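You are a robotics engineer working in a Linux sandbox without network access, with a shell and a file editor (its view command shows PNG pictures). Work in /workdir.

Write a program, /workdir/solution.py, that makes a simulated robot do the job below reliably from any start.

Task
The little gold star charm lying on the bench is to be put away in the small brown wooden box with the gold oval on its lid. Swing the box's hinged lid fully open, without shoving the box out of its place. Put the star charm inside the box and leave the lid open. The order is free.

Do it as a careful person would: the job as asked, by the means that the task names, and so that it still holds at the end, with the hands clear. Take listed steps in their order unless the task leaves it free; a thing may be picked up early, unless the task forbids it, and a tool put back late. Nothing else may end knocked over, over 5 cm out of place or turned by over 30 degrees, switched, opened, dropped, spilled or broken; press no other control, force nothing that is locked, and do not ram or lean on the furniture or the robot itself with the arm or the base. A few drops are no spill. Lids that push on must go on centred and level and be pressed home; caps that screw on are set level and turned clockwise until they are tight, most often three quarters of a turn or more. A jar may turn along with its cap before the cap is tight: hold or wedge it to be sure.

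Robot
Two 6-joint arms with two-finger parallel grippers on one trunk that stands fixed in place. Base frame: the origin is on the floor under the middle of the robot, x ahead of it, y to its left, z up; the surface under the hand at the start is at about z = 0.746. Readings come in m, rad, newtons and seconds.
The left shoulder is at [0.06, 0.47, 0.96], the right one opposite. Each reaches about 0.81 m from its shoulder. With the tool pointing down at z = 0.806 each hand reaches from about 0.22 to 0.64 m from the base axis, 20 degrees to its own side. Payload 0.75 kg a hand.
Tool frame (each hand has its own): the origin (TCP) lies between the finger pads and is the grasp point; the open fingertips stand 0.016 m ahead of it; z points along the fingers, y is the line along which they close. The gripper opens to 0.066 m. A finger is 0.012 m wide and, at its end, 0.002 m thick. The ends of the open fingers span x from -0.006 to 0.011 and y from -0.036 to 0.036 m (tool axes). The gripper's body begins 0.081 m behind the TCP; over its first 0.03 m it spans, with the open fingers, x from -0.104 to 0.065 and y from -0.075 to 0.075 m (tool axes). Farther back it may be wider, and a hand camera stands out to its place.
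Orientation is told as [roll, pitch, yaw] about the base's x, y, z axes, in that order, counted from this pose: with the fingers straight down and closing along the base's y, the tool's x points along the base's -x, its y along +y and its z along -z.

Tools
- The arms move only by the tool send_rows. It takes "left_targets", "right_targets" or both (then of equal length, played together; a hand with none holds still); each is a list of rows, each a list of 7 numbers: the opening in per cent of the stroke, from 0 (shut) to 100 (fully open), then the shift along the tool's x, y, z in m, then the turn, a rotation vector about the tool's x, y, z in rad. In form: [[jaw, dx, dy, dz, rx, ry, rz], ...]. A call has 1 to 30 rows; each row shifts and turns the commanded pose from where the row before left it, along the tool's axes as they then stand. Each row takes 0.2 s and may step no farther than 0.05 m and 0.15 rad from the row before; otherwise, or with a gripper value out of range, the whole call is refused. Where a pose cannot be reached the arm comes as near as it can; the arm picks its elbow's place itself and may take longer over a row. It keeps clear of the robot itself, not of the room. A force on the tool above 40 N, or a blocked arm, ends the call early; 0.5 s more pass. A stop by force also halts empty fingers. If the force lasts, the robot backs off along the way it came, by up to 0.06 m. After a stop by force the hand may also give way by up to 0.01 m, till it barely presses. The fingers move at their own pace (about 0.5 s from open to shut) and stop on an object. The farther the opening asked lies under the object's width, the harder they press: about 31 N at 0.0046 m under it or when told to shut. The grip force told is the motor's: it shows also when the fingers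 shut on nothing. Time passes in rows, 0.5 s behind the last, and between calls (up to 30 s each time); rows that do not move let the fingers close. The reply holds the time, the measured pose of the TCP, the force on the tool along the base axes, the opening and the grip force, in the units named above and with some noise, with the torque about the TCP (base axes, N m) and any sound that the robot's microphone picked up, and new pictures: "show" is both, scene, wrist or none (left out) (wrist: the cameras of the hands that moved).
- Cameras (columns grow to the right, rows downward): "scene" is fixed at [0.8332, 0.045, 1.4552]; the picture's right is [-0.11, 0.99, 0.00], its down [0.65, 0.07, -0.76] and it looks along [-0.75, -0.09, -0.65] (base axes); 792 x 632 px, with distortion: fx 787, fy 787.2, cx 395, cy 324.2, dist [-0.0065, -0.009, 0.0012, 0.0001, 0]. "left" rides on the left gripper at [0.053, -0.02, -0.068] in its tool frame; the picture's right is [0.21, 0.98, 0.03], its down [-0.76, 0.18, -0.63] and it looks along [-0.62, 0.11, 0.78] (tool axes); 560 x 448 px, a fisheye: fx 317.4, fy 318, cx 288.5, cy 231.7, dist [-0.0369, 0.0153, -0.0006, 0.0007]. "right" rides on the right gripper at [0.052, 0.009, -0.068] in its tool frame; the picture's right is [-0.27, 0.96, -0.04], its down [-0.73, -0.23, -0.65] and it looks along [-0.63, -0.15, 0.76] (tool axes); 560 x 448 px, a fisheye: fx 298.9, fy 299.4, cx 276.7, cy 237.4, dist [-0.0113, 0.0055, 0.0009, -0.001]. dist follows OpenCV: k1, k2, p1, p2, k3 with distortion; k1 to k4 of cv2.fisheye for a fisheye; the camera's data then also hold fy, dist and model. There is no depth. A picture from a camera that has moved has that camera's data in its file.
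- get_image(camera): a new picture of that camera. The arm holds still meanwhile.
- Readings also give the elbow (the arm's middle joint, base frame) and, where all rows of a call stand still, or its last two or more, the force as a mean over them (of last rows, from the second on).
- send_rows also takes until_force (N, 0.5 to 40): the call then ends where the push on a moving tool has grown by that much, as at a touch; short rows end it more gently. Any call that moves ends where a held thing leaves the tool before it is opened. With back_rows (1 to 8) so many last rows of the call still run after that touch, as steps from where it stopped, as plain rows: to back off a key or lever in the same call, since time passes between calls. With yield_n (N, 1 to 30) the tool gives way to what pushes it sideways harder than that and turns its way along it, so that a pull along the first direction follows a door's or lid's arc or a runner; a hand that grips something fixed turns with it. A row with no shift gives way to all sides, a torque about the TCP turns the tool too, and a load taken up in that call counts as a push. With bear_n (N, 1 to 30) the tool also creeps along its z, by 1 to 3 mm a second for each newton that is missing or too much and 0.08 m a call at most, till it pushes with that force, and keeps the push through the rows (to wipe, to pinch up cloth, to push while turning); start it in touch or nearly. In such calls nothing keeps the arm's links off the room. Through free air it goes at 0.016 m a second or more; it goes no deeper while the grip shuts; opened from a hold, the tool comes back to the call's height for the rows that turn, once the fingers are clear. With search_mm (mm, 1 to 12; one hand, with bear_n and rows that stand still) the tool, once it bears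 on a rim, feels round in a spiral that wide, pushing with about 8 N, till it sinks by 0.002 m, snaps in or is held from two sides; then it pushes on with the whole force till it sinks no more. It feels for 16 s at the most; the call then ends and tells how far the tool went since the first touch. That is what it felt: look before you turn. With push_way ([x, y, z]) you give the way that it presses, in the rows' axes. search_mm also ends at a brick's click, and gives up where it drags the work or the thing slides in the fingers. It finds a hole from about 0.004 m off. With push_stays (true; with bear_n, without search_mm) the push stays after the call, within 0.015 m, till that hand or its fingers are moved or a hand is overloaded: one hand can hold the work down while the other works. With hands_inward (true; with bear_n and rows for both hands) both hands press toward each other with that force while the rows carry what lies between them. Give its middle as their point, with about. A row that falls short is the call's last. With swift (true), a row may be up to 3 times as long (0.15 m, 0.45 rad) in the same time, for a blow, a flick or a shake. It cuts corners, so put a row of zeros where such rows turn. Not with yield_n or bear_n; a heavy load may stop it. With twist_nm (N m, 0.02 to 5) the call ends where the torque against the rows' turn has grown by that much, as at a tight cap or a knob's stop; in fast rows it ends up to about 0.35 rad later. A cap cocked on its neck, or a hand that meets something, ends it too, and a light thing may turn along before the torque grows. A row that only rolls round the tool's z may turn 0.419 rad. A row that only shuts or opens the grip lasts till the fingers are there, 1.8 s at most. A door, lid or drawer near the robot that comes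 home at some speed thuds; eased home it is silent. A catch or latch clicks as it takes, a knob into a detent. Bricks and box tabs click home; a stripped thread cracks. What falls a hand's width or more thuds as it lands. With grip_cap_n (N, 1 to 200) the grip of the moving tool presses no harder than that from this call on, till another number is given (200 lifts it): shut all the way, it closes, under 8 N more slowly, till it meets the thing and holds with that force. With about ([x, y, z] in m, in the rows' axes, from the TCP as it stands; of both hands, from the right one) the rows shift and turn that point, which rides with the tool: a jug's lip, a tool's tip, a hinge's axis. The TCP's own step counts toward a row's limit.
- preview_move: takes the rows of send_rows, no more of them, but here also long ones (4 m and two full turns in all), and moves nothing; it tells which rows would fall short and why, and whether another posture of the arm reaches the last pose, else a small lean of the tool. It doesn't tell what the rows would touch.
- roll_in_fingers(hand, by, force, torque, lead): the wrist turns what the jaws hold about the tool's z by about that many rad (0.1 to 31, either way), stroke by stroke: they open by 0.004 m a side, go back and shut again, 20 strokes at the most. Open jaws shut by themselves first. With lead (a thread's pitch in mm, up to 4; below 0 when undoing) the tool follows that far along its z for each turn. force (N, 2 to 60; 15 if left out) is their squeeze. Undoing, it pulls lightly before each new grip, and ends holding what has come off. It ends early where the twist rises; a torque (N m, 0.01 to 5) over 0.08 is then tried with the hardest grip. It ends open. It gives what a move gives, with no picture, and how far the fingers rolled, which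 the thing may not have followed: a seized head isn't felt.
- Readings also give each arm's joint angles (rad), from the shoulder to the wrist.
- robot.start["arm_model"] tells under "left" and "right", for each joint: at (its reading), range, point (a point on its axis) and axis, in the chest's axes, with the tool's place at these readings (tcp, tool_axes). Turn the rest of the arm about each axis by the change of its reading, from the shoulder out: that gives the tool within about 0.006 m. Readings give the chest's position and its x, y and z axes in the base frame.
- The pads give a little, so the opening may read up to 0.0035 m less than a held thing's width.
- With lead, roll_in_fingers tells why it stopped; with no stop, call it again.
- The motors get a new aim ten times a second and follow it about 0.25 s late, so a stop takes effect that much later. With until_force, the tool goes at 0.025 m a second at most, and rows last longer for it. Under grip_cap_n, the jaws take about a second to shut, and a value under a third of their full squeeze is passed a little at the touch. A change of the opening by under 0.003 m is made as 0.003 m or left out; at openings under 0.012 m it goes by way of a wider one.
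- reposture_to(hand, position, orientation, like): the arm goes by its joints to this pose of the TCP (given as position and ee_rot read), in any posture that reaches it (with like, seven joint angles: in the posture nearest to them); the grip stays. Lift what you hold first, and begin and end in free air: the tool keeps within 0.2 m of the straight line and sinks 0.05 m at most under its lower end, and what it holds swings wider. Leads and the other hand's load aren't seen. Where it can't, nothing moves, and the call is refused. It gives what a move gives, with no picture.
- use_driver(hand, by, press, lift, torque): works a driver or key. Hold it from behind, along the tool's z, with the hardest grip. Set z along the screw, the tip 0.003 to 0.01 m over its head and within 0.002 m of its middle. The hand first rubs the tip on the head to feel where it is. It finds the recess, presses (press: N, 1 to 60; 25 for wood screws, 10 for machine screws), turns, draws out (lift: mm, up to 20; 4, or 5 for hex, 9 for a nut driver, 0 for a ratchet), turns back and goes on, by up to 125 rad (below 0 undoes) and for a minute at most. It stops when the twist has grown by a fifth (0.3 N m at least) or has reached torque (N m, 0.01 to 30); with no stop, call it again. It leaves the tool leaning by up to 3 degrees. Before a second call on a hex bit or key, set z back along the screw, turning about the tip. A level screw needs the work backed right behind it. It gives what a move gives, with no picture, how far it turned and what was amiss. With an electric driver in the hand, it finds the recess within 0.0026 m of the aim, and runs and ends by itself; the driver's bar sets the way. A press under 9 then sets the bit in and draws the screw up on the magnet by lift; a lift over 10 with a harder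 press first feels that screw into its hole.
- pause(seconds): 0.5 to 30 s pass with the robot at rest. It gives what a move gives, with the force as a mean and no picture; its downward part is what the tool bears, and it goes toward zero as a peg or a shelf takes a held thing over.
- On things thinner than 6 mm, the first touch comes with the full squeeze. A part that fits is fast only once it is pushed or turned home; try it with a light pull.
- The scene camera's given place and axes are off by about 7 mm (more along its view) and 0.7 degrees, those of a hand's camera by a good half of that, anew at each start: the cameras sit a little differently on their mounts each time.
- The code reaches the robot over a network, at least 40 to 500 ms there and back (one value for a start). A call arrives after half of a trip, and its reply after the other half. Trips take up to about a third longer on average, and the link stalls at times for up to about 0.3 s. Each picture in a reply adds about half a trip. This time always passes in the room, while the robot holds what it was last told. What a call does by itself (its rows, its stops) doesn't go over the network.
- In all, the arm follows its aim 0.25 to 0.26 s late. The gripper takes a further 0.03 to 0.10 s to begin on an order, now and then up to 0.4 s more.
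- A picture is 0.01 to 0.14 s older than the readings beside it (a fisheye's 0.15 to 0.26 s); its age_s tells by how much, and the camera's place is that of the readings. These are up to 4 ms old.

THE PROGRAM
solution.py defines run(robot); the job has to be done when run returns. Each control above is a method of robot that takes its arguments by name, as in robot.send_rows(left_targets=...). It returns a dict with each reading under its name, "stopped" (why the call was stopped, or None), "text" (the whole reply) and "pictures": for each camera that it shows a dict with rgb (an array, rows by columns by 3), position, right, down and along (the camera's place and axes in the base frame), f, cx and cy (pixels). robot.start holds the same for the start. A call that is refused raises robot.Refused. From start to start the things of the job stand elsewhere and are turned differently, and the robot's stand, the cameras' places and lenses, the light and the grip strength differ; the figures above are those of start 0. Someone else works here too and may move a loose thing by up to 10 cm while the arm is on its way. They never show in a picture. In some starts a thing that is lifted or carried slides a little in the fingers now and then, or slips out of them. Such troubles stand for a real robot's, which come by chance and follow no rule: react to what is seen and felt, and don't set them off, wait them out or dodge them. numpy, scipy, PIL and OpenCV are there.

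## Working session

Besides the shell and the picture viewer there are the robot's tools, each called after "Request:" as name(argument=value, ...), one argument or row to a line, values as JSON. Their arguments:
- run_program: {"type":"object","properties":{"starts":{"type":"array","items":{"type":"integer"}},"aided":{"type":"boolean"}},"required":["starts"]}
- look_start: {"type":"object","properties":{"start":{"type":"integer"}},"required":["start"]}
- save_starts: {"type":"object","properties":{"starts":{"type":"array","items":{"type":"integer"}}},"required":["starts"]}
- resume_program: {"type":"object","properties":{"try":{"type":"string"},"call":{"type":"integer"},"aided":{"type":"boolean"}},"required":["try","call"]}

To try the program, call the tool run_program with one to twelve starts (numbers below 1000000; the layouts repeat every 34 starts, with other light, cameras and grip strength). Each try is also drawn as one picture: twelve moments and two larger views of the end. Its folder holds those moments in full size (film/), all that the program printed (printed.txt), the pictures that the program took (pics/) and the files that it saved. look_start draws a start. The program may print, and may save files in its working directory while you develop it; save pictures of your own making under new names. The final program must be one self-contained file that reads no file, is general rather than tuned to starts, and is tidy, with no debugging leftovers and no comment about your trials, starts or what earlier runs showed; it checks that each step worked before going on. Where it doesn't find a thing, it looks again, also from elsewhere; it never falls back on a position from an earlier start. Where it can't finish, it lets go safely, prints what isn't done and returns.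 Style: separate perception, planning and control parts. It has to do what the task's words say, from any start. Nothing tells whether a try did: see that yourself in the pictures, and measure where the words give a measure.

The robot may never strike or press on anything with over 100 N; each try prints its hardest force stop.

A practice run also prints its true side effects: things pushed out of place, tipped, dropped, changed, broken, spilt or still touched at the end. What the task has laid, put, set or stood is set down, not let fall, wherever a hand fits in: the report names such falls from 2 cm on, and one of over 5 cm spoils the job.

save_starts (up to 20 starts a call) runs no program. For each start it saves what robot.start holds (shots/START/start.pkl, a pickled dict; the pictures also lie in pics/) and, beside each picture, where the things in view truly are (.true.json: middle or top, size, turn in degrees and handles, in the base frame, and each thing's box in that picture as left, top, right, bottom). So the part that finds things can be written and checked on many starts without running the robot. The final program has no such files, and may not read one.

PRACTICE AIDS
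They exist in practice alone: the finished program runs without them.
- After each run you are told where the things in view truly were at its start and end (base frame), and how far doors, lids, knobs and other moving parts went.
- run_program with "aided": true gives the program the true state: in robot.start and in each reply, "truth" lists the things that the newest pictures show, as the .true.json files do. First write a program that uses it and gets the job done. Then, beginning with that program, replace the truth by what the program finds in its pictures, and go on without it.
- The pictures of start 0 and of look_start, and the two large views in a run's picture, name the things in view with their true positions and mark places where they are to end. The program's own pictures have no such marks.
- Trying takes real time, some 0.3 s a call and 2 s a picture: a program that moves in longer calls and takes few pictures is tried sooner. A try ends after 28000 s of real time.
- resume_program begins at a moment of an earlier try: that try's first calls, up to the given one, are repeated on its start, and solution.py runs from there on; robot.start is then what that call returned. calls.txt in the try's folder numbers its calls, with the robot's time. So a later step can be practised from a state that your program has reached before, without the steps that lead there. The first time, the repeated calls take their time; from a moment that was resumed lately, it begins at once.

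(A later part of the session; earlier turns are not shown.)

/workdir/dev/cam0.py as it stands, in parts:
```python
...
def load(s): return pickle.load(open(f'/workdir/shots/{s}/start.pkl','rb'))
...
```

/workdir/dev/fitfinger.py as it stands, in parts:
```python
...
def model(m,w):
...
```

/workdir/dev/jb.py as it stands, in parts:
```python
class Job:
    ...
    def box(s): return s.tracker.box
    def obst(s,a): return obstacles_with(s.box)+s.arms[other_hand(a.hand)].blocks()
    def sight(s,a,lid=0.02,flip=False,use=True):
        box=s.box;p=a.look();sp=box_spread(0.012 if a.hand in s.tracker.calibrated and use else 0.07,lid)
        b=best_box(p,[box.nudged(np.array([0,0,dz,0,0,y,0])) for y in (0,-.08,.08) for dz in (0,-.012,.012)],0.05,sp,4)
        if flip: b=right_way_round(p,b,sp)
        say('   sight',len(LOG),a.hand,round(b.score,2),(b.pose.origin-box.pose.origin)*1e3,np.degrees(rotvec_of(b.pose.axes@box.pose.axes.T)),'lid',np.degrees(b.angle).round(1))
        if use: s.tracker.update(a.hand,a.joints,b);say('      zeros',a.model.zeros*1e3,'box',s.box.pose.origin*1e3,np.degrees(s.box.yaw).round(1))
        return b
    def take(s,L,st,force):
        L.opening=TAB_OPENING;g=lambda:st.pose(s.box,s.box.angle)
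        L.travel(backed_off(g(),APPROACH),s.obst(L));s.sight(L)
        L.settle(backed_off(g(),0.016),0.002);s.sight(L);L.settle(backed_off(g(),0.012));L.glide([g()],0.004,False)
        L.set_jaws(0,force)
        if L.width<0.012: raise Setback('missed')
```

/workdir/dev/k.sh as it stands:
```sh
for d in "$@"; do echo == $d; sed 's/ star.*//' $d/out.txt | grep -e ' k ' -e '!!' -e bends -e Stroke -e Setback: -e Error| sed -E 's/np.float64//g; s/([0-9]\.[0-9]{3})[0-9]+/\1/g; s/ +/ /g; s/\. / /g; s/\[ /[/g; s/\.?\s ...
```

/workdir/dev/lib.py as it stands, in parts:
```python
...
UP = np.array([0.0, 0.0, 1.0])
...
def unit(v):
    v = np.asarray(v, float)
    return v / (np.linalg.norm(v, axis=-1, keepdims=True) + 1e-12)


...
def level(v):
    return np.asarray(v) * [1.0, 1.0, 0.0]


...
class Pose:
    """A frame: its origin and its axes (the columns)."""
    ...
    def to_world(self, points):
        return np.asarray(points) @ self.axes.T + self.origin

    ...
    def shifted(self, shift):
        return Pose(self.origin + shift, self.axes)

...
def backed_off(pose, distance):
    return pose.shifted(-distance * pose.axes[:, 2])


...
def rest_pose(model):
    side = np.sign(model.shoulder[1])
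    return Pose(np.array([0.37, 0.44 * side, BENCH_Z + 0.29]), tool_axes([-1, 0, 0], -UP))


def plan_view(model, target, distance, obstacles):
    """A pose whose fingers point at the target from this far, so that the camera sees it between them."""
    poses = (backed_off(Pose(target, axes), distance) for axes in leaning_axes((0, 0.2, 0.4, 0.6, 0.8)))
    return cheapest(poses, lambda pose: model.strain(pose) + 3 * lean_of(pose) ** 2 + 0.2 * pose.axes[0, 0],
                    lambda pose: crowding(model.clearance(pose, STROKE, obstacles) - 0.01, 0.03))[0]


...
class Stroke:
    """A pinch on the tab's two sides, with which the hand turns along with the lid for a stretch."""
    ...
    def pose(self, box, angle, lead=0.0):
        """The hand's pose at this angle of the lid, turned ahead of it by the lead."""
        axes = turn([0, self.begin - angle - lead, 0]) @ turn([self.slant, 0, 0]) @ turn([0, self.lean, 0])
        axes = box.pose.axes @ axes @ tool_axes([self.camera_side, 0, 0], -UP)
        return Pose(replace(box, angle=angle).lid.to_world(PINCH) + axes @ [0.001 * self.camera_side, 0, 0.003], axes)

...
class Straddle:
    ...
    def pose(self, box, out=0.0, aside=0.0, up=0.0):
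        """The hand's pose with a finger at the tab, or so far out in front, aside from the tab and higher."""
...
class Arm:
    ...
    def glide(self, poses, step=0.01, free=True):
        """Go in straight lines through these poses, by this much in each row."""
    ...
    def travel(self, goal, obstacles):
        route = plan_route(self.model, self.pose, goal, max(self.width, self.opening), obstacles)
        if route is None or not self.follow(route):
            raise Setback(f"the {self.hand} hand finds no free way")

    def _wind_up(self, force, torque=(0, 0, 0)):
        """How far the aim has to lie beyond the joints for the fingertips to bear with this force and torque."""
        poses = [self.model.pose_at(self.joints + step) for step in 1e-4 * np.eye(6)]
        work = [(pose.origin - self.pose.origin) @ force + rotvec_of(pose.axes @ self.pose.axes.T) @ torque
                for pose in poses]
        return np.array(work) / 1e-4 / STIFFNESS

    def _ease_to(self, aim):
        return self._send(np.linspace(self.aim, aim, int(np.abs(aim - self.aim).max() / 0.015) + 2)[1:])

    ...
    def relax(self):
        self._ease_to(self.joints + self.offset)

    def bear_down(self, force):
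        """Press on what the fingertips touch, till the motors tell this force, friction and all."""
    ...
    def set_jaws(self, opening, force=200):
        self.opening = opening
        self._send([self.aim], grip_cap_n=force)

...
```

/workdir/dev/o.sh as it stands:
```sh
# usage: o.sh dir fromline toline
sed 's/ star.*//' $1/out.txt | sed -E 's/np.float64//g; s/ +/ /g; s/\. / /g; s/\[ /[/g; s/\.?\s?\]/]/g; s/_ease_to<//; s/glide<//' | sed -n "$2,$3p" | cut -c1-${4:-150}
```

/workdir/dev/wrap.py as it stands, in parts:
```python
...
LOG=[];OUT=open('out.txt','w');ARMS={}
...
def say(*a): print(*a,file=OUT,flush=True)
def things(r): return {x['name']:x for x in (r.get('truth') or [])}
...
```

Request:
run_program(
  starts=[4,7,8,9,11,12,13],
  aided=true,
)

```text
start 4: the program ran to its end; ended at 41 s after 27 calls; force stops 0; side effects: music box lid is still touched; picture: runs/019_start4/film.png
truly, at the start (base frame, m): music box lid middle [0.339, -0.028, 0.825], turned to 12.0 degrees (shut 0.0, open 100.0); star charm middle [0.276, -0.157, 0.751], turned 132.0 degrees; music box middle [0.34, -0.028, 0.779], turned 82.0 degrees; music box crank middle [0.404, -0.02, 0.778], turned to 0.5 degrees (shut 0.0, open 360.0); ring middle [0.497, 0.037, 0.755], turned -53.0 degrees; nail drill switch middle [0.492, 0.254, 0.778], slid to 0.0 (shut 0.0, open 0.008); ring middle [0.526, 0.058, 0.756], turned -53.0 degrees; nail drill middle [0.495, 0.251, 0.761], turned -40.0 degrees; ring dish middle [0.538, 0.012, 0.754], turned -53.0 degrees; nail polish cap middle [0.598, 0.181, 0.803], turned -102.0 degrees; bangle middle [0.549, -0.003, 0.757], turned -53.0 degrees; felt cleaning pad middle [0.581, 0.113, 0.762]; nail drill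 bit middle [0.562, 0.195, 0.76], turned to 0.0 degrees (shut 0.0, open 360.0); nail polish bottle middle [0.598, 0.181, 0.772], turned -102.0 degrees; nail polish cap middle [0.618, 0.234, 0.803], turned -94.0 degrees; brush washer key middle [0.495, -0.278, 0.776], slid to -0.0 (shut 0.0, open 0.002)
truly, at the end (base frame, m): music box lid middle [0.34, -0.028, 0.816], turned to -0.0 degrees (shut 0.0, open 100.0); star charm middle [0.276, -0.157, 0.751], turned 132.0 degrees; music box middle [0.34, -0.028, 0.779], turned 82.0 degrees; music box crank middle [0.404, -0.02, 0.779], turned to -0.4 degrees (shut 0.0, open 360.0); ring middle [0.497, 0.037, 0.755], turned -53.0 degrees; ring dish middle [0.538, 0.012, 0.754], turned -53.0 degrees; ring middle [0.526, 0.058, 0.756], turned -53.0 degrees; bangle middle [0.549, -0.003, 0.757], turned -53.0 degrees; make-up brush middle [0.548, -0.105, 0.758], turned -6.0 degrees; make-up brush middle [0.545, -0.134, 0.758], turned -6.0 degrees; make-up brush middle [0.542, -0.164, 0.758], turned -6.0 degrees; felt cleaning pad middle [0.581, 0.113, 0.762]; brush washer key middle [0.495, -0.278, 0.776], slid to -0.0 (shut 0.0, open 0.002); water jug middle [0.499, -0.41, 0.811], turned -116.0 degrees; nail drill bit middle [0.562, 0.195, 0.76], turned to 0.0 degrees (shut 0.0, open 360.0); nail polish cap middle [0.598, 0.181, 0.803], turned -102.0 degrees
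truly, parts that move: music box lid turns from 0 (shut) to 100 (open) degrees: 12 at the start, -0 to 12 on the way, -0 at the end; music box crank turns from 0 (shut) to 360 (open) degrees: 0.5 at the start, -0.4 to 0.5 on the way, -0.4 at the end; nail drill switch slides from 0 (shut) to 8 (open) mm: 0 at the start, 0 to 0 on the way, 0 at the end; nail drill bit turns from 0 (shut) to 360 (open) degrees: 0 at the start, 0 to 0 on the way, 0 at the end; brush washer key slides from 0 (shut) to 2 (open) mm: -0 at the start, -0 to -0 on the way, -0 at the end; bag sealer arm turns from 0 (shut) to 18 (open) degrees: -0 at the start, -0 to -0 on the way, -0 at the end

start 7: the program ran to its end; ended at 42 s after 29 calls; force stops 0; side effects: music box lid is still touched; picture: runs/019_start7/film.png
truly, at the start (base frame, m): music box lid middle [0.373, 0.198, 0.824], turned to 13.1 degrees (shut 0.0, open 100.0); star charm middle [0.419, -0.145, 0.75], turned -118.0 degrees; music box middle [0.373, 0.197, 0.778], turned 24.0 degrees; brush washer key middle [0.471, -0.099, 0.775], slid to -0.0 (shut 0.0, open 0.002); music box crank middle [0.414, 0.147, 0.777], turned to 0.5 degrees (shut 0.0, open 360.0); nail drill switch middle [0.383, 0.367, 0.776], slid to 0.0 (shut 0.0, open 0.008); nail drill bit middle [0.421, 0.283, 0.758], turned to 0.0 degrees (shut 0.0, open 360.0); make-up brush middle [0.472, 0.029, 0.757], turned 13.0 degrees; nail polish cap middle [0.494, 0.383, 0.802], turned -68.0 degrees; nail drill middle [0.385, 0.363, 0.759], turned -66.0 degrees; brush washer mat middle [0.538, -0.092, 0.78], turned to -0.0 degrees (shut 0.0, open 360.0); brush washer middle [0.525, -0.093, 0.785], turned -85.0 degrees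; felt cleaning pad middle [0.512, 0.287, 0.76]; nail polish cap middle [0.525, 0.413, 0.802], turned -82.0 degrees; make-up brush middle [0.502, 0.09, 0.757], turned 4.0 degrees; make-up brush middle [0.529, 0.007, 0.757], turned 5.0 degrees
truly, at the end (base frame, m): music box lid middle [0.373, 0.197, 0.814], turned to -0.0 degrees (shut 0.0, open 100.0); star charm middle [0.419, -0.145, 0.75], turned -118.0 degrees; music box middle [0.373, 0.197, 0.778], turned 24.0 degrees; music box crank middle [0.413, 0.147, 0.776], turned to 0.7 degrees (shut 0.0, open 360.0); nail drill bit middle [0.421, 0.283, 0.758], turned to 0.0 degrees (shut 0.0, open 360.0); ring middle [0.523, 0.234, 0.753], turned -91.0 degrees; bangle middle [0.539, 0.177, 0.755], turned -91.0 degrees; make-up brush middle [0.502, 0.09, 0.757], turned 4.0 degrees; ring dish middle [0.54, 0.194, 0.752], turned -91.0 degrees; felt cleaning pad middle [0.512, 0.287, 0.76]; make-up brush middle [0.472, 0.029, 0.757], turned 13.0 degrees; ring middle [0.559, 0.233, 0.754], turned -91.0 degrees; nail drill switch middle [0.383, 0.367, 0.776], slid to 0.0 (shut 0.0, open 0.008); nail drill middle [0.385, 0.363, 0.759], turned -66.0 degrees; nail polish cap middle [0.494, 0.383, 0.802], turned -68.0 degrees; make-up brush middle [0.529, 0.007, 0.757], turned 5.0 degrees
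truly, parts that move: music box lid turns from 0 (shut) to 100 (open) degrees: 13.1 at the start, -0 to 13.1 on the way, -0 at the end; brush washer key slides from 0 (shut) to 2 (open) mm: -0 at the start, -0 to -0 on the way, -0 at the end; music box crank turns from 0 (shut) to 360 (open) degrees: 0.5 at the start, 0.5 to 0.7 on the way, 0.7 at the end; nail drill switch slides from 0 (shut) to 8 (open) mm: 0 at the start, 0 to 0 on the way, 0 at the end; nail drill bit turns from 0 (shut) to 360 (open) degrees: 0 at the start, 0 to 0 on the way, 0 at the end; brush washer mat turns from 0 (shut) to 360 (open) degrees: -0 at the start, -0 to -0 on the way, -0 at the end; bag sealer arm turns from 0 (shut) to 18 (open) degrees: -0 at the start, -0 to -0 on the way, -0 at the end

start 8: the program ran to its end; ended at 51 s after 31 calls; force stops 0; side effects: music box lid is still touched; picture: runs/019_start8/film.png
truly, at the start (base frame, m): music box lid middle [0.382, 0.213, 0.826], turned to 9.1 degrees (shut 0.0, open 100.0); star charm middle [0.368, -0.005, 0.755], turned -41.0 degrees; music box middle [0.382, 0.212, 0.783], turned 10.0 degrees; music box crank middle [0.41, 0.154, 0.782], turned to 0.5 degrees (shut 0.0, open 360.0); nail drill switch middle [0.471, 0.307, 0.782], slid to 0.0 (shut 0.0, open 0.008); nail polish cap middle [0.539, 0.3, 0.807], turned -61.0 degrees; brush washer key middle [0.464, -0.153, 0.78], slid to -0.0 (shut 0.0, open 0.002); nail drill middle [0.472, 0.304, 0.765], turned -66.0 degrees; gel brush middle [0.559, 0.446, 0.832], turned -92.0 degrees; gel brush middle [0.56, 0.473, 0.832], turned -92.0 degrees; nail polish cap middle [0.585, 0.338, 0.807], turned -102.0 degrees; loose nail tip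 middle [0.472, 0.442, 0.754], turned 33.0 degrees; nail polish cap middle [0.582, 0.384, 0.807], turned -116.0 degrees; nail polish bottle middle [0.539, 0.3, 0.775], turned -61.0 degrees; nail drill bit middle [0.508, 0.223, 0.763], turned to 0.0 degrees (shut 0.0, open 360.0); brush washer mat middle [0.532, -0.155, 0.785], turned to -0.0 degrees (shut 0.0, open 360.0)
truly, at the end (base frame, m): music box lid middle [0.382, 0.212, 0.82], turned to -0.0 degrees (shut 0.0, open 100.0); star charm middle [0.368, -0.005, 0.755], turned -41.0 degrees; music box middle [0.382, 0.212, 0.783], turned 10.0 degrees; music box crank middle [0.41, 0.154, 0.782], turned to 0.7 degrees (shut 0.0, open 360.0); nail drill bit middle [0.508, 0.223, 0.763], turned to 0.0 degrees (shut 0.0, open 360.0); ring middle [0.525, 0.175, 0.759], turned -96.0 degrees; nail drill switch middle [0.471, 0.307, 0.782], slid to 0.0 (shut 0.0, open 0.008); nail drill middle [0.472, 0.304, 0.765], turned -66.0 degrees; ring dish middle [0.539, 0.13, 0.758], turned -96.0 degrees; bangle middle [0.537, 0.112, 0.76], turned -96.0 degrees; felt cleaning pad middle [0.553, 0.225, 0.765]; ring middle [0.565, 0.17, 0.759], turned -96.0 degrees; nail polish cap middle [0.539, 0.3, 0.807], turned -61.0 degrees; nail polish bottle middle [0.539, 0.3, 0.775], turned -61.0 degrees; nail polish cap middle [0.585, 0.338, 0.807], turned -102.0 degrees; make-up brush middle [0.537, 0.005, 0.762], turned -2.0 degrees
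truly, parts that move: music box lid turns from 0 (shut) to 100 (open) degrees: 9.1 at the start, -0 to 9.1 on the way, -0 at the end; music box crank turns from 0 (shut) to 360 (open) degrees: 0.5 at the start, 0.5 to 0.7 on the way, 0.7 at the end; nail drill switch slides from 0 (shut) to 8 (open) mm: 0 at the start, 0 to 0 on the way, 0 at the end; brush washer key slides from 0 (shut) to 2 (open) mm: -0 at the start, -0 to -0 on the way, -0 at the end; nail drill bit turns from 0 (shut) to 360 (open) degrees: 0 at the start, 0 to 0 on the way, 0 at the end; brush washer mat turns from 0 (shut) to 360 (open) degrees: -0 at the start, -0 to -0 on the way, -0 at the end; bag sealer arm turns from 0 (shut) to 18 (open) degrees: -0 at the start, -0 to -0 on the way, -0 at the end

start 9: the program ran to its end; ended at 41 s after 27 calls; force stops 0; side effects: music box lid is still touched; picture: runs/019_start9/film.png
truly, at the start (base frame, m): music box lid middle [0.3, 0.078, 0.828], turned to 7.4 degrees (shut 0.0, open 100.0); star charm middle [0.324, -0.109, 0.758], turned -41.0 degrees; music box middle [0.299, 0.078, 0.786], turned -104.0 degrees; music box swan middle [0.299, 0.078, 0.79], turned to 0.0 degrees (shut 0.0, open 360.0); music box crank middle [0.235, 0.076, 0.785], turned to 0.5 degrees (shut 0.0, open 360.0); nail drill bit middle [0.404, 0.297, 0.766], turned to 0.0 degrees (shut 0.0, open 360.0); brush washer key middle [0.597, -0.077, 0.783], slid to -0.0 (shut 0.0, open 0.002); nail drill switch middle [0.471, 0.359, 0.785], slid to 0.0 (shut 0.0, open 0.008); ring middle [0.548, 0.199, 0.762], turned -81.0 degrees; water jug middle [0.594, -0.259, 0.818], turned -107.0 degrees; nail drill middle [0.469, 0.357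, 0.768], turned -137.0 degrees; bangle middle [0.574, 0.143, 0.763], turned -81.0 degrees; ring dish middle [0.572, 0.161, 0.761], turned -81.0 degrees; ring middle [0.583, 0.205, 0.762], turned -81.0 degrees; make-up brush middle [0.596, -0.01, 0.765], turned 3.0 degrees; felt cleaning pad middle [0.591, 0.27, 0.768]
truly, at the end (base frame, m): music box lid middle [0.299, 0.078, 0.823], turned to -0.0 degrees (shut 0.0, open 100.0); star charm middle [0.324, -0.109, 0.758], turned -41.0 degrees; music box middle [0.3, 0.078, 0.786], turned -104.0 degrees; music box crank middle [0.235, 0.076, 0.785], turned to 1.2 degrees (shut 0.0, open 360.0); bag sealer arm middle [0.474, -0.51, 0.821], turned to -0.0 degrees (shut 0.0, open 18.0); packing board middle [0.396, -0.512, 0.767], turned -87.0 degrees; ring middle [0.548, 0.199, 0.762], turned -81.0 degrees; bangle middle [0.574, 0.143, 0.763], turned -81.0 degrees; ring dish middle [0.572, 0.161, 0.761], turned -81.0 degrees; bag sealer middle [0.475, -0.528, 0.781], turned -87.0 degrees; ring middle [0.583, 0.205, 0.762], turned -81.0 degrees; nail drill middle [0.469, 0.357, 0.768], turned -137.0 degrees; make-up brush middle [0.593, 0.05, 0.765], turned 3.0 degrees; make-up brush middle [0.595, 0.02, 0.765], turned 3.0 degrees; make-up brush middle [0.596, -0.01, 0.765], turned 3.0 degrees; brush washer key middle [0.597, -0.077, 0.783], slid to -0.0 (shut 0.0, open 0.002)
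truly, parts that move: music box lid turns from 0 (shut) to 100 (open) degrees: 7.4 at the start, -0 to 7.4 on the way, -0 at the end; music box swan turns from 0 (shut) to 360 (open) degrees: 0 at the start, 0 to 0 on the way, -0 at the end; music box crank turns from 0 (shut) to 360 (open) degrees: 0.5 at the start, 0.5 to 1.2 on the way, 1.2 at the end; nail drill bit turns from 0 (shut) to 360 (open) degrees: 0 at the start, 0 to 0 on the way, 0 at the end; brush washer key slides from 0 (shut) to 2 (open) mm: -0 at the start, -0 to -0 on the way, -0 at the end; nail drill switch slides from 0 (shut) to 8 (open) mm: 0 at the start, 0 to 0 on the way, 0 at the end; bag sealer arm turns from 0 (shut) to 18 (open) degrees: -0 at the start, -0 to -0 on the way, -0 at the end

start 11: the program ran to its end; ended at 42 s after 28 calls; force stops 1, the hardest at 40 N; side effects: the hand isn't clear of music box lid; picture: runs/019_start11/film.png
truly, at the start (base frame, m): music box lid middle [0.302, -0.064, 0.828], turned to 17.3 degrees (shut 0.0, open 100.0); star charm middle [0.234, -0.204, 0.751], turned 62.0 degrees; music box middle [0.303, -0.062, 0.779], turned 153.0 degrees; music box crank middle [0.316, 0.001, 0.778], turned to 0.5 degrees (shut 0.0, open 360.0); water jug middle [0.424, -0.381, 0.81], turned -122.0 degrees; brush washer key middle [0.403, -0.236, 0.776], slid to -0.0 (shut 0.0, open 0.002); brush washer mat middle [0.471, -0.235, 0.781], turned to -0.0 degrees (shut 0.0, open 360.0); brush washer middle [0.457, -0.235, 0.786], turned -89.0 degrees; ring middle [0.529, 0.076, 0.754], turned -99.0 degrees; bangle middle [0.537, 0.016, 0.756], turned -99.0 degrees; ring dish middle [0.54, 0.033, 0.753], turned -99.0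 degrees; felt cleaning pad middle [0.557, 0.123, 0.761]; nail drill switch middle [0.474, 0.27, 0.777], slid to 0.0 (shut 0.0, open 0.008); ring middle [0.565, 0.07, 0.755], turned -99.0 degrees; make-up brush middle [0.507, -0.075, 0.758], turned -16.0 degrees; nail drill middle [0.477, 0.267, 0.76], turned -36.0 degrees
truly, at the end (base frame, m): music box lid middle [0.303, -0.061, 0.816], turned to -0.0 degrees (shut 0.0, open 100.0); star charm middle [0.234, -0.204, 0.751], turned 62.0 degrees; music box middle [0.303, -0.061, 0.779], turned 153.0 degrees; music box crank middle [0.316, 0.002, 0.778], turned to 1.0 degrees (shut 0.0, open 360.0); brush washer key middle [0.403, -0.236, 0.776], slid to -0.0 (shut 0.0, open 0.002); make-up brush middle [0.507, -0.075, 0.758], turned -16.0 degrees; bangle middle [0.537, 0.016, 0.756], turned -99.0 degrees; ring dish middle [0.54, 0.033, 0.753], turned -99.0 degrees; ring middle [0.529, 0.076, 0.754], turned -99.0 degrees; make-up brush middle [0.52, -0.124, 0.758], turned -6.0 degrees; brush washer middle [0.457, -0.235, 0.786], turned -89.0 degrees; brush washer mat middle [0.471, -0.235, 0.781], turned to -0.0 degrees (shut 0.0, open 360.0); make-up brush middle [0.516, -0.154, 0.758], turned -6.0 degrees; water jug middle [0.424, -0.381, 0.81], turned -122.0 degrees; ring middle [0.565, 0.07, 0.755], turned -99.0 degrees; felt cleaning pad middle [0.557, 0.123, 0.761]
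truly, parts that move: music box lid turns from 0 (shut) to 100 (open) degrees: 17.3 at the start, -0 to 17.3 on the way, -0 at the end; music box crank turns from 0 (shut) to 360 (open) degrees: 0.5 at the start, 0.5 to 1 on the way, 1 at the end; brush washer key slides from 0 (shut) to 2 (open) mm: -0 at the start, -0 to -0 on the way, -0 at the end; brush washer mat turns from 0 (shut) to 360 (open) degrees: -0 at the start, -0 to -0 on the way, -0 at the end; nail drill switch slides from 0 (shut) to 8 (open) mm: 0 at the start, 0 to 0 on the way, 0 at the end; wax warmer dial turns from 0 (shut) to 120 (open) degrees: 0 at the start, 0 to 0 on the way, 0 at the end; bag sealer arm turns from 0 (shut) to 18 (open) degrees: -0 at the start, -0 to -0 on the way, -0 at the end

start 12: the program ran to its end; ended at 41 s after 27 calls; force stops 1, the hardest at 40 N; side effects: the hand isn't clear of music box lid; picture: runs/019_start12/film.png
truly, at the start (base frame, m): music box lid middle [0.373, 0.126, 0.818], turned to 9.8 degrees (shut 0.0, open 100.0); star charm middle [0.314, -0.077, 0.746], turned -152.0 degrees; music box middle [0.372, 0.126, 0.774], turned -164.0 degrees; music box crank middle [0.338, 0.181, 0.773], turned to 0.5 degrees (shut 0.0, open 360.0); nail drill switch middle [0.443, 0.317, 0.773], slid to 0.0 (shut 0.0, open 0.008); nail drill middle [0.446, 0.315, 0.756], turned -43.0 degrees; nail drill bit middle [0.511, 0.255, 0.754], turned to 0.0 degrees (shut 0.0, open 360.0); nail polish cap middle [0.569, 0.294, 0.798], turned -76.0 degrees; ring middle [0.514, 0.15, 0.75], turned -89.0 degrees; felt cleaning pad middle [0.547, 0.229, 0.756]; nail polish cap middle [0.577, 0.352, 0.798], turned -90.0 degrees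; nail polish bottle middle [0.569, 0.294, 0.767], turned -76.0 degrees; ring middle [0.549, 0.151, 0.75], turned -89.0 degrees; nail polish cap middle [0.579, 0.388, 0.798], turned -117.0 degrees; ring dish middle [0.531, 0.108, 0.749], turned -89.0 degrees; brush washer key middle [0.453, -0.148, 0.771], slid to -0.0 (shut 0.0, open 0.002)
truly, at the end (base frame, m): music box lid middle [0.372, 0.127, 0.811], turned to -0.0 degrees (shut 0.0, open 100.0); star charm middle [0.314, -0.077, 0.746], turned -152.0 degrees; music box middle [0.372, 0.127, 0.774], turned -164.0 degrees; music box crank middle [0.338, 0.181, 0.773], turned to 0.8 degrees (shut 0.0, open 360.0); ring middle [0.514, 0.15, 0.75], turned -89.0 degrees; nail drill switch middle [0.443, 0.317, 0.773], slid to 0.0 (shut 0.0, open 0.008); nail drill bit middle [0.511, 0.255, 0.754], turned to 0.0 degrees (shut 0.0, open 360.0); ring dish middle [0.531, 0.108, 0.749], turned -89.0 degrees; nail drill middle [0.446, 0.315, 0.756], turned -43.0 degrees; bangle middle [0.532, 0.09, 0.751], turned -89.0 degrees; ring middle [0.549, 0.151, 0.75], turned -89.0 degrees; felt cleaning pad middle [0.547, 0.229, 0.756]; make-up brush middle [0.522, 0.005, 0.753], turned 2.0 degrees; nail polish cap middle [0.569, 0.294, 0.798], turned -76.0 degrees; nail polish bottle middle [0.569, 0.294, 0.767], turned -76.0 degrees; bag sealer arm middle [0.355, -0.536, 0.809], turned to -0.0 degrees (shut 0.0, open 18.0)
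truly, parts that move: music box lid turns from 0 (shut) to 100 (open) degrees: 9.8 at the start, -0 to 9.8 on the way, -0 at the end; music box crank turns from 0 (shut) to 360 (open) degrees: 0.5 at the start, 0.5 to 0.8 on the way, 0.8 at the end; nail drill switch slides from 0 (shut) to 8 (open) mm: 0 at the start, 0 to 0 on the way, 0 at the end; nail drill bit turns from 0 (shut) to 360 (open) degrees: 0 at the start, 0 to 0 on the way, 0 at the end; brush washer key slides from 0 (shut) to 2 (open) mm: -0 at the start, -0 to -0 on the way, -0 at the end; bag sealer arm turns from 0 (shut) to 18 (open) degrees: -0 at the start, -0 to -0 on the way, -0 at the end

start 13: the program ran to its end; ended at 41 s after 27 calls; force stops 1, the hardest at 40 N; side effects: music box lid is still touched; picture: runs/019_start13/film.png
truly, at the start (base frame, m): music box lid middle [0.387, -0.029, 0.822], turned to 6.8 degrees (shut 0.0, open 100.0); star charm middle [0.265, -0.168, 0.752], turned 116.0 degrees; music box middle [0.387, -0.029, 0.78], turned 52.0 degrees; music box swan middle [0.387, -0.029, 0.784], turned to 0.0 degrees (shut 0.0, open 360.0); music box crank middle [0.446, -0.054, 0.779], turned to 0.5 degrees (shut 0.0, open 360.0); nail drill bit middle [0.442, 0.194, 0.76], turned to 0.0 degrees (shut 0.0, open 360.0); nail drill switch middle [0.482, 0.277, 0.778], slid to 0.0 (shut 0.0, open 0.008); ring middle [0.585, 0.102, 0.756], turned -95.0 degrees; brush washer key middle [0.461, -0.176, 0.777], slid to -0.0 (shut 0.0, open 0.002); bangle middle [0.596, 0.042, 0.757], turned -95.0 degrees; nail drill middle [0.48, 0.274, 0.761], turned -116.0 degrees; make-up brush middle [0.524, -0.094, 0.759], turned -13.0 degrees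; make-up brush middle [0.56, -0.037, 0.759], turned -5.0 degrees; ring dish middle [0.598, 0.059, 0.754], turned -95.0 degrees; make-up brush middle [0.557, -0.067, 0.759], turned -5.0 degrees; felt cleaning pad middle [0.59, 0.181, 0.762]
truly, at the end (base frame, m): music box lid middle [0.387, -0.029, 0.817], turned to -0.0 degrees (shut 0.0, open 100.0); star charm middle [0.265, -0.168, 0.752], turned 116.0 degrees; music box middle [0.387, -0.029, 0.78], turned 52.0 degrees; music box crank middle [0.446, -0.054, 0.779], turned to 0.9 degrees (shut 0.0, open 360.0); brush washer key middle [0.461, -0.176, 0.777], slid to -0.0 (shut 0.0, open 0.002); make-up brush middle [0.524, -0.094, 0.759], turned -13.0 degrees; make-up brush middle [0.557, -0.067, 0.759], turned -5.0 degrees; make-up brush middle [0.56, -0.037, 0.759], turned -5.0 degrees; brush washer middle [0.514, -0.186, 0.787], turned -100.0 degrees; brush washer mat middle [0.528, -0.188, 0.782], turned to -0.0 degrees (shut 0.0, open 360.0); bangle middle [0.596, 0.042, 0.757], turned -95.0 degrees; ring dish middle [0.598, 0.059, 0.754], turned -95.0 degrees; ring middle [0.585, 0.102, 0.756], turned -95.0 degrees; nail drill bit middle [0.442, 0.194, 0.76], turned to 0.0 degrees (shut 0.0, open 360.0); ring middle [0.62, 0.099, 0.756], turned -95.0 degrees; ultrasonic cleaner key middle [0.672, -0.073, 0.783], slid to -0.0 (shut 0.0, open 0.002)
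truly, parts that move: music box lid turns from 0 (shut) to 100 (open) degrees: 6.8 at the start, -0 to 6.8 on the way, -0 at the end; music box swan turns from 0 (shut) to 360 (open) degrees: 0 at the start, 0 to 0 on the way, -0 at the end; music box crank turns from 0 (shut) to 360 (open) degrees: 0.5 at the start, 0.5 to 0.9 on the way, 0.9 at the end; nail drill bit turns from 0 (shut) to 360 (open) degrees: 0 at the start, 0 to 0 on the way, 0 at the end; nail drill switch slides from 0 (shut) to 8 (open) mm: 0 at the start, 0 to 0 on the way, 0 at the end; brush washer key slides from 0 (shut) to 2 (open) mm: -0 at the start, -0 to -0 on the way, -0 at the end; brush washer mat turns from 0 (shut) to 360 (open) degrees: -0 at the start, -0 to -0 on the way, -0 at the end; bag sealer arm turns from 0 (shut) to 18 (open) degrees: -0 at the start, -0 to -0 on the way, -0 at the end
```

```bash
cd /workdir && for d in runs/019_start*; do echo -n "${d#*start}: "; grep ' k ' $d/out.txt | cut -c1-175; done
```

```text
11:  k 6 1:2.4/3.0 0:2.3/2.8 1:1.9/2.4 4:1.9/2.4 4:1.6/2.0 4:-0.0/0.1 6:-0.0/0.1 5:-0.0/-0.0 9:-0.0/-0.0 11:-0.0/-0.1 13:-0.0/-0.2 16:-0.0/-0.2 18:-0.0/-0.2 18:-0.0/-0.2 21:-0.0/-
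12:  k 6 2:2.1/3.1 -1:2.0/3.0 2:2.0/3.0 4:1.8/2.8 4:1.7/2.6 6:1.6/2.5 4:0.3/1.0 6:-0.0/0.6 11:-0.0/0.5 11:-0.0/0.5 12:-0.0/0.5 13:-0.0/0.6 16:-0.0/0.6 14:-0.0/0.6 18:-0.0/0.6 19:-
13:  k 2 -1:2.4/3.2 1:2.3/3.0 -1:2.2/2.9 1:2.2/2.9 1:2.2/2.8 6:2.1/2.8 3:2.1/2.7 3:2.3/3.1 9:2.1/2.7 8:2.1/2.8 6:2.1/2.9 13:1.8/2.1 15:1.6/1.9 17:1.6/1.9 11:1.8/2.3 11:1.7/2.1 18:
4:  k 5 1:2.4/2.4 1:2.4/2.4 1:2.1/2.0 9:1.8/1.9 8:1.8/1.9 7:1.8/1.9 6:2.0/2.2 12:1.9/2.1 10:1.7/1.9 8:0.9/0.6 14:0.8/0.5 14:0.8/0.5 14:-0.0/-0.4 21:-0.0/-0.5 16:-0.0/-0.5 21:-0.0
7:  k 6 -1:2.6/2.4 2:2.2/1.9 0:1.9/1.1 1:1.8/1.1 4:1.6/0.8 6:0.8/-0.3 3:-0.0/-0.8 6:-0.0/-0.8 11:-0.0/-0.9 7:-0.0/-0.9 11:-0.0/-0.9 12:-0.0/-0.9 11:-0.0/-0.9 14:-0.0/-0.9 15:-0.0
8:  k 6 3:2.1/3.0 5:2.1/3.0 3:1.9/2.7 5:1.9/2.7 8:1.9/2.7 6:1.8/2.5 10:1.8/2.4 13:1.1/1.1 12:0.6/0.6 10:0.4/0.4 10:0.2/0.1 11:-0.0/-0.1 15:-0.0/-0.2 15:-0.0/-0.2 18:-0.0/-0.2 21:
9:  k 7 -2:2.0/2.9 1:2.0/2.9 2:1.7/2.5 4:1.7/2.5 7:1.6/2.4 3:-0.0/0.6 7:-0.0/0.6 10:-0.0/0.6 8:-0.0/0.7 11:-0.0/0.7 11:-0.0/0.7 14:-0.0/0.7 18:-0.0/0.7 15:-0.0/0.7 19:-0.0/0.6 18
```

```bash
cd /workdir && cat > dev/e12.py <<'E'

def run(robot):
    J=Job(robot);A=J.arms
    for a in A.values(): a.travel(rest_pose(a.model),J.obst(a))
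    H=A['left']
    H.travel(plan_view(H.model,J.box.pose.to_world([0,0,0.07]),0.11,J.obst(H)),J.obst(H));J.sight(H,0.02,True)
    gf=lambda:LOG[-1]['r']['left_grasp_force']
    for name,pt in (('lid',J.box.pose.to_world([0,0,0.0723])),('bench',np.array([0.3,0.33,J.box.pose.origin[2]]))):
        hp=Pose(pt,H.pose.axes);H.opening=0.05
        H.glide([Pose(level(pt)+0.9*UP,hp.axes),hp.shifted(0.012*UP)]);say(' k',name,'free',H.load.round(0))
        H.set_jaws(0.04);say(' k free',H.width*1e3,gf())
        H.glide([hp.shifted(-0.003*UP)],0.003,False);H.bear_down(30);say(' k pressed',H.load.round(0))
        for o in (0.034,0.028,0.022,0.028,0.034,0.04):
            H.set_jaws(o);say(' k',o,round(H.width*1e3,1),gf(),H.load.round(0))
        t=unit(np.cross(UP,pt-H.model.shoulder))
        for d in (1,1,1,1,-1,-1,-1,-1,-1,-1):
            H._ease_to(H.aim+[d*(0.02 if name=='bench' else 0.008),0,0,0,0,0]);say(' k drag',round((H.pose.origin-pt)@t*1e3,1),(H.load@t).round(0),H.load[2].round(0),things(LOG[-1]['r']).get('music box',{}).get('centre',''))
        H.relax();H.glide([Pose(level(pt)+0.9*UP,hp.axes)])
E
cat dev/lib.py dev/jb.py dev/e12.py dev/wrap.py > solution.py
```

```text
(no output)
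```

Request:
run_program(
  starts=[3],
  aided=true,
)

```text
start 3: the program ran to its end; ended at 83 s after 54 calls; force stops 1, the hardest at 50 N; side effects: none; picture: runs/020_start3/film.png
truly, at the start (base frame, m): music box lid middle [0.303, 0.152, 0.822], turned to -0.0 degrees (shut 0.0, open 100.0); star charm middle [0.348, -0.269, 0.757], turned 166.0 degrees; music box middle [0.303, 0.152, 0.785], turned 179.0 degrees; music box crank middle [0.287, 0.214, 0.784], turned to 0.5 degrees (shut 0.0, open 360.0); brush washer key middle [0.46, -0.222, 0.782], slid to -0.0 (shut 0.0, open 0.002); nail drill switch middle [0.454, 0.29, 0.784], slid to 0.0 (shut 0.0, open 0.008); nail drill middle [0.456, 0.287, 0.767], turned -52.0 degrees; nail polish cap middle [0.554, 0.239, 0.809], turned -56.0 degrees; brush washer mat middle [0.528, -0.227, 0.788], turned to -0.0 degrees (shut 0.0, open 360.0); brush washer middle [0.514, -0.226, 0.793], turned -94.0 degrees; gel brush middle [0.579, 0.373, 0.834], turned -94.0 degrees; make-up brush middle [0.537, -0.097, 0.764], turned -4.0 degrees; make-up brush middle [0.54, -0.056, 0.764], turned 9.0 degrees; make-up brush middle [0.535, -0.127, 0.764], turned -4.0 degrees; bangle middle [0.545, 0.033, 0.763], turned -85.0 degrees; nail drill bit middle [0.511, 0.218, 0.765], turned to 0.0 degrees (shut 0.0, open 360.0)
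truly, at the end (base frame, m): music box lid middle [0.303, 0.151, 0.822], turned to -0.0 degrees (shut 0.0, open 100.0); star charm middle [0.348, -0.269, 0.757], turned 166.0 degrees; music box middle [0.303, 0.151, 0.785], turned 179.0 degrees; music box crank middle [0.287, 0.213, 0.784], turned to 0.6 degrees (shut 0.0, open 360.0); nail drill switch middle [0.454, 0.29, 0.784], slid to 0.0 (shut 0.0, open 0.008); nail drill middle [0.456, 0.287, 0.767], turned -52.0 degrees; loose nail tip middle [0.526, 0.36, 0.757], turned -74.0 degrees; nail drill bit middle [0.511, 0.218, 0.765], turned to 0.0 degrees (shut 0.0, open 360.0); nail polish cap middle [0.554, 0.239, 0.809], turned -56.0 degrees; bag sealer arm middle [0.351, -0.608, 0.821], turned to -0.0 degrees (shut 0.0, open 18.0); gel brush middle [0.579, 0.373, 0.834], turned -94.0 degrees; emery board middle [0.498, 0.472, 0.756], turned -91.0 degrees; water jug middle [0.501, -0.374, 0.817], turned -114.0 degrees; gel brush middle [0.581, 0.399, 0.834], turned -94.0 degrees; nail polish bottle middle [0.554, 0.239, 0.778], turned -56.0 degrees; gel brush pot middle [0.58, 0.386, 0.797], turned -94.0 degrees
truly, parts that move: music box lid turns from 0 (shut) to 100 (open) degrees: -0 at the start, -0 to -0 on the way, -0 at the end; music box crank turns from 0 (shut) to 360 (open) degrees: 0.5 at the start, 0.5 to 0.6 on the way, 0.6 at the end; brush washer key slides from 0 (shut) to 2 (open) mm: -0 at the start, -0 to -0 on the way, -0 at the end; nail drill switch slides from 0 (shut) to 8 (open) mm: 0 at the start, 0 to 0 on the way, 0 at the end; brush washer mat turns from 0 (shut) to 360 (open) degrees: -0 at the start, -0 to -0 on the way, -0 at the end; nail drill bit turns from 0 (shut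) to 360 (open) degrees: 0 at the start, 0 to 0 on the way, 0 at the end; bag sealer arm turns from 0 (shut) to 18 (open) degrees: -0 at the start, -0 to -0 on the way, -0 at the end
```

```bash
cd /workdir && bash dev/k.sh runs/020_start3 | sed 's/ k //' | tr '\n' ';'
```

```text
== runs/020_start3;lid free [2 -1 6];free 40.0 0.0;pressed [2 2 28];0.034 36.0 5.8 [1 0 24];0.028 30.0 6.6 [-4 5 22];0.022 23.6 5.9 [-3 4 22];0.028 27.2 0.0 [-3 6 24];0.034 32.8 0.0 [1 4 30];0.04 38.0 0.1 [3 2 35];drag 0.8 1.0 33.0 [0.303, 0.151, 0.785];drag 0.9 -1.0 31.0 [0.303, 0.151, 0.785];drag 0.9 -3.0 29.0 [0.303, 0.151, 0.785];drag 1.0 -4.0 28.0 [0.303, 0.151, 0.785];drag 1.0 -3.0 28.0 [0.303, 0.151, 0.785];drag 1.0 -1.0 30.0 [0.303, 0.151, 0.785];drag 1.0 2.0 31.0 [0.303, 0.151, 0.785];drag 0.8 3.0 34.0 [0.303, 0.151, 0.785];drag 0.8 4.0 32.0 [0.303, 0.151, 0.785];drag 0.7 8.0 32.0 [0.303, 0.151, 0.785];bench free [2 -1 7];free 39.800 0.1;pressed [-5 4 29];0.034 34.1 0.5 [-10 3 26];0.028 28.6 1.9 [-8 -2 24];0.022 22.8 4.3 [-6 -4 20];0.028 27.4 0.1 [-6 -0 28]; !! 41 stopped in row 1 (left hand): the force on the tool passed its limit at 50 N (the readings are from after the stop); the co;0.034 30.2 0.1 [4 -2 -2];0.04 39.3 0.1 [1 4 6];drag 0.9 -2.0 3.0 [0.303, 0.151, 0.785];drag 7.1 -1.0 -1.0 [0.303, 0.151, 0.785];drag 12.7 -1.0 -0.0 [0.303, 0.151, 0.785];drag 17.8 -0.0 -2.0 [0.303, 0.151, 0.785];drag 16.6 3.0 0.0 [0.303, 0.151, 0.785];drag 9.1 1.0 2.0 [0.303, 0.151, 0.785];drag 3.1 1.0 1.0 [0.303, 0.151, 0.785];drag -2.6 1.0 0.0 [0.303, 0.151, 0.785];drag -8.3 0.0 1.0 [0.303, 0.151, 0.785];drag -14.5 2.0 1.0 [0.303, 0.151, 0.785];
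```

```bash
cd /workdir && cat > dev/e12.py <<'E'

def run(robot):
    J=Job(robot);A=J.arms
    for a in A.values(): a.travel(rest_pose(a.model),J.obst(a))
    H=A['left']
    H.travel(plan_view(H.model,J.box.pose.to_world([0,0,0.07]),0.11,J.obst(H)),J.obst(H));J.sight(H,0.02,True);J.tracker.box=replace(J.box,angle=0)
    gf=lambda:LOG[-1]['r']['left_grasp_force']
    pt=np.array([0.3,0.33,J.box.pose.origin[2]])
    hp=Pose(pt,H.pose.axes);H.opening=0.0
    H.glide([Pose(level(pt)+0.9*UP,hp.axes),hp.shifted(0.012*UP)]);say(' k free',H.load.round(0))
    H.glide([hp.shifted(-0.003*UP)],0.003,False);H.bear_down(24);say(' k pressed',H.load.round(0))
    t=unit(np.cross(UP,pt-H.model.shoulder))
    for d in (1,1,1,1,-1,-1,-1,-1,-1,-1):
        H._ease_to(H.aim+[d*0.03,0,0,0,0,0]);say(' k drag',round((H.pose.origin-pt)@t*1e3,1),(H.load@t).round(0),H.load[2].round(0))
    H.relax();H.glide([Pose(level(pt)+0.9*UP,hp.axes)])
    J.take(H,Stroke('left',1,0,0.45,0,1),8);z0=H.pose.origin[2]
    for k in range(16):
        if not H._ease_to(H.aim+H._wind_up(-2.5*UP)): break
        say(' k',round((H.pose.origin[2]-z0)*1e3,1),round(H.width*1e3,1),gf(),H.load.round(0))
        if H.pose.origin[2]<z0-0.008 or H.load[2]>32: break
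    H.relax();H.set_jaws(0.04);H.glide([backed_off(H.pose,0.06)])
E
cat dev/lib.py dev/jb.py dev/e12.py dev/wrap.py > solution.py
```

```text
(no output)
```

Request:
run_program(
  starts=[3],
  aided=true,
)

```text
start 3: the program ran to its end; ended at 78 s after 45 calls; force stops 1, the hardest at 45 N; side effects: none; picture: runs/021_start3/film.png
truly, at the start (base frame, m): music box lid middle [0.303, 0.152, 0.822], turned to -0.0 degrees (shut 0.0, open 100.0); star charm middle [0.348, -0.269, 0.757], turned 166.0 degrees; music box middle [0.303, 0.152, 0.785], turned 179.0 degrees; music box crank middle [0.287, 0.214, 0.784], turned to 0.5 degrees (shut 0.0, open 360.0); brush washer key middle [0.46, -0.222, 0.782], slid to -0.0 (shut 0.0, open 0.002); nail drill switch middle [0.454, 0.29, 0.784], slid to 0.0 (shut 0.0, open 0.008); nail drill middle [0.456, 0.287, 0.767], turned -52.0 degrees; nail polish cap middle [0.554, 0.239, 0.809], turned -56.0 degrees; brush washer mat middle [0.528, -0.227, 0.788], turned to -0.0 degrees (shut 0.0, open 360.0); brush washer middle [0.514, -0.226, 0.793], turned -94.0 degrees; gel brush middle [0.579, 0.373, 0.834], turned -94.0 degrees; make-up brush middle [0.537, -0.097, 0.764], turned -4.0 degrees; make-up brush middle [0.54, -0.056, 0.764], turned 9.0 degrees; make-up brush middle [0.535, -0.127, 0.764], turned -4.0 degrees; bangle middle [0.545, 0.033, 0.763], turned -85.0 degrees; nail drill bit middle [0.511, 0.218, 0.765], turned to 0.0 degrees (shut 0.0, open 360.0)
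truly, at the end (base frame, m): music box lid middle [0.305, 0.15, 0.822], turned to -0.0 degrees (shut 0.0, open 100.0); star charm middle [0.348, -0.269, 0.757], turned 166.0 degrees; music box middle [0.305, 0.15, 0.785], turned 179.0 degrees; music box crank middle [0.289, 0.212, 0.783], turned to 2.9 degrees (shut 0.0, open 360.0); nail drill switch middle [0.454, 0.29, 0.784], slid to 0.0 (shut 0.0, open 0.008); nail drill middle [0.456, 0.287, 0.767], turned -52.0 degrees; nail drill bit middle [0.511, 0.218, 0.765], turned to 0.0 degrees (shut 0.0, open 360.0); nail polish cap middle [0.554, 0.239, 0.809], turned -56.0 degrees; nail polish bottle middle [0.554, 0.239, 0.778], turned -56.0 degrees; ring middle [0.523, 0.089, 0.761], turned -85.0 degrees; bag sealer arm middle [0.351, -0.608, 0.821], turned to -0.0 degrees (shut 0.0, open 18.0); felt cleaning pad middle [0.564, 0.152, 0.767]; water jug middle [0.501, -0.374, 0.817], turned -114.0 degrees; ring middle [0.559, 0.092, 0.762], turned -85.0 degrees; nail polish cap middle [0.6, 0.309, 0.809], turned -118.0 degrees; ring dish middle [0.544, 0.05, 0.76], turned -85.0 degrees
truly, parts that move: music box lid turns from 0 (shut) to 100 (open) degrees: -0 at the start, -0 to -0 on the way, -0 at the end; music box crank turns from 0 (shut) to 360 (open) degrees: 0.5 at the start, 0.5 to 2.9 on the way, 2.9 at the end; brush washer key slides from 0 (shut) to 2 (open) mm: -0 at the start, -0 to -0 on the way, -0 at the end; nail drill switch slides from 0 (shut) to 8 (open) mm: 0 at the start, 0 to 0 on the way, 0 at the end; brush washer mat turns from 0 (shut) to 360 (open) degrees: -0 at the start, -0 to -0 on the way, -0 at the end; nail drill bit turns from 0 (shut) to 360 (open) degrees: 0 at the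 start, 0 to 0 on the way, 0 at the end; bag sealer arm turns from 0 (shut) to 18 (open) degrees: -0 at the start, -0 to -0 on the way, -0 at the end
```

```bash
cd /workdir && bash dev/k.sh runs/021_start3 | sed 's/ k //' | tr '\n' ';'
```

```text
== runs/021_start3;free [2 -2 7];pressed [-0 -1 24];drag -0.4 -12.0 25.0;drag 0.7 -21.0 27.0; !! 11 stopped in row 4 (left hand): the force on the tool passed its limit at 45 N (the readings are from after the stop); the co;drag 3.5 0.0 1.0;drag 9.3 -1.0 2.0;drag 3.0 1.0 1.0;drag -5.2 1.0 1.0;drag -12.8 1.0 1.0;drag -21.5 1.0 1.0;drag -29.6 2.0 -0.0;drag -38.1 1.0 2.0;0.0 15.6 8.4 [-5 5 6];-0.2 15.8 8.3 [-10 7 7];-0.3 15.8 9.2 [-7 6 10];-0.5 15.8 9.1 [-9 8 11];-0.5 15.8 9.3 [-6 6 12];-0.8 15.9 9.8 [-2 5 15];-3.2 15.9 9.2 [-5 4 10];-3.5 15.9 8.6 [-2 3 14];-5.3 15.8 9.1 [3 -1 14];-6.5 15.8 9.1 [-3 1 11];-6.7 15.6 8.7 [4 -1 12];-8.7 15.7 8.5 [3 0 11];
```

```bash
cd /workdir && bash dev/o.sh runs/021_start3 1 300 | grep -v '^ k' | tail -n 17 | cut -c1-110
```

```text
30 l set_jaws<take at [299.4 192.7 815.4] w 15.6 F [-10 7 3] lid -0.0 box [0.305, 0.149, 0.785] 179.0 t0
31 l _ease_to at [299.4 192.7 815.4] w 15.6 F [-5 5 6] lid -0.0 box [0.305, 0.149, 0.785] 179.0 t0
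32 l _ease_to at [299.4 192.5 815.2] w 15.8 F [-10 7 7] lid -0.0 box [0.305, 0.149, 0.785] 179.0 t0
33 l _ease_to at [299.4 192.5 815.1] w 15.8 F [-7 6 10] lid -0.0 box [0.305, 0.149, 0.785] 179.0 t0
34 l _ease_to at [299.6 192.3 814.9] w 15.8 F [-9 8 11] lid -0.0 box [0.305, 0.149, 0.785] 179.0 t0
35 l _ease_to at [299.6 192.3 814.9] w 15.8 F [-6 6 12] lid -0.0 box [0.305, 0.149, 0.785] 179.0 t0
36 l _ease_to at [299.4 192.2 814.6] w 15.9 F [-2 5 15] lid -0.0 box [0.305, 0.149, 0.785] 179.0 t0
37 l _ease_to at [299.1 193.2 812.2] w 15.9 F [-5 4 10] lid -0.0 box [0.305, 0.149, 0.785] 179.0 t0
38 l _ease_to at [299.1 193.2 811.9] w 15.9 F [-2 3 14] lid -0.0 box [0.305, 0.149, 0.785] 179.0 t0
39 l _ease_to at [299.2 193.2 810.2] w 15.8 F [3 -1 14] lid -0.0 box [0.305, 0.149, 0.785] 179.0 t0
40 l _ease_to at [298.9 193.9 809] w 15.8 F [-3 1 11] lid -0.0 box [0.305, 0.149, 0.785] 179.0 t0
41 l _ease_to at [298.8 194 808.8] w 15.6 F [4 -1 12] lid -0.0 box [0.305, 0.149, 0.785] 179.0 t0
42 l _ease_to at [299 194.7 806.7] w 15.7 F [3 0 11] lid -0.0 box [0.305, 0.149, 0.786] 179.0 t0
43 l relax at [299.2 195.2 807.4] w 15.9 F [-5 5 -1] lid 0.0 box [0.305, 0.15, 0.786] 179.0 t0
44 l set_jaws at [300.2 194.7 807.9] w 39.9 F [-0 0 -2] lid -0.0 box [0.305, 0.15, 0.785] 179.0 t0
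45 l glide at [305.8 218.2 866] miss [4.8 -0.2 3.1] w 39.9 F [3 -4 -9] lid -0.0 box [0.305, 0.15, 0.785] 179.0
cpu 2.8
```

```bash
cd /workdir && python - <<'E'
import pickle,glob,re,collections
C=collections.Counter()
for d in sorted(glob.glob('runs/0*_start*')):
    try:L=pickle.load(open(d+'/log.pkl','rb'))['log']
    except Exception: continue
    for i,e in enumerate(L):
        if not isinstance(e,dict) or 'r' not in e: continue
        for k in e['r']: C[k[:40]]+=1
        m=re.search(r'.{0,40}(click|thud|sound|heard|microphone).{0,50}',e['r'].get('text',''))
        if m: print(d[5:],i+1,m.group(0),[t['now'] for t in e['r'].get('truth',[]) if t['name']=='music box lid'])
print([k for k in C if not k.startswith(('left','right'))])
E
grep ' k ' runs/019_start13/out.txt | cut -c170-400
```

```text
018_start0 22 heard: click []
018_start5 20 heard: click [0.6]
019_start11 14 heard: click [-0.0]
019_start12 15 heard: click [0.3]
019_start13 25 heard: click [0.7]
019_start4 21 heard: click [-0.0]
019_start7 15 heard: click [-0.0]
019_start8 17 heard: click [0.6]
019_start9 14 heard: click [-0.0]
['stopped', 'text', 'clock', 'chest position', 'chest axes', 'truth', 'pictures', 'taken', 'stopped in row 4 (left hand)', 'stopped in row 1 (left hand)', 'the left wrist leant on something, up to', 'stops so far', 'stopped in row 2 (right hand)', 'stopped in row 3 (left hand)', 'stopped in row 2 (left hand)', 'stopped in row 3 (right hand)', 'stopped in row 4 (right hand)', 'stopped in row 9 (left hand)', 'heard']
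.1 18:0.7/1.0 21:-0.0/0.1
```

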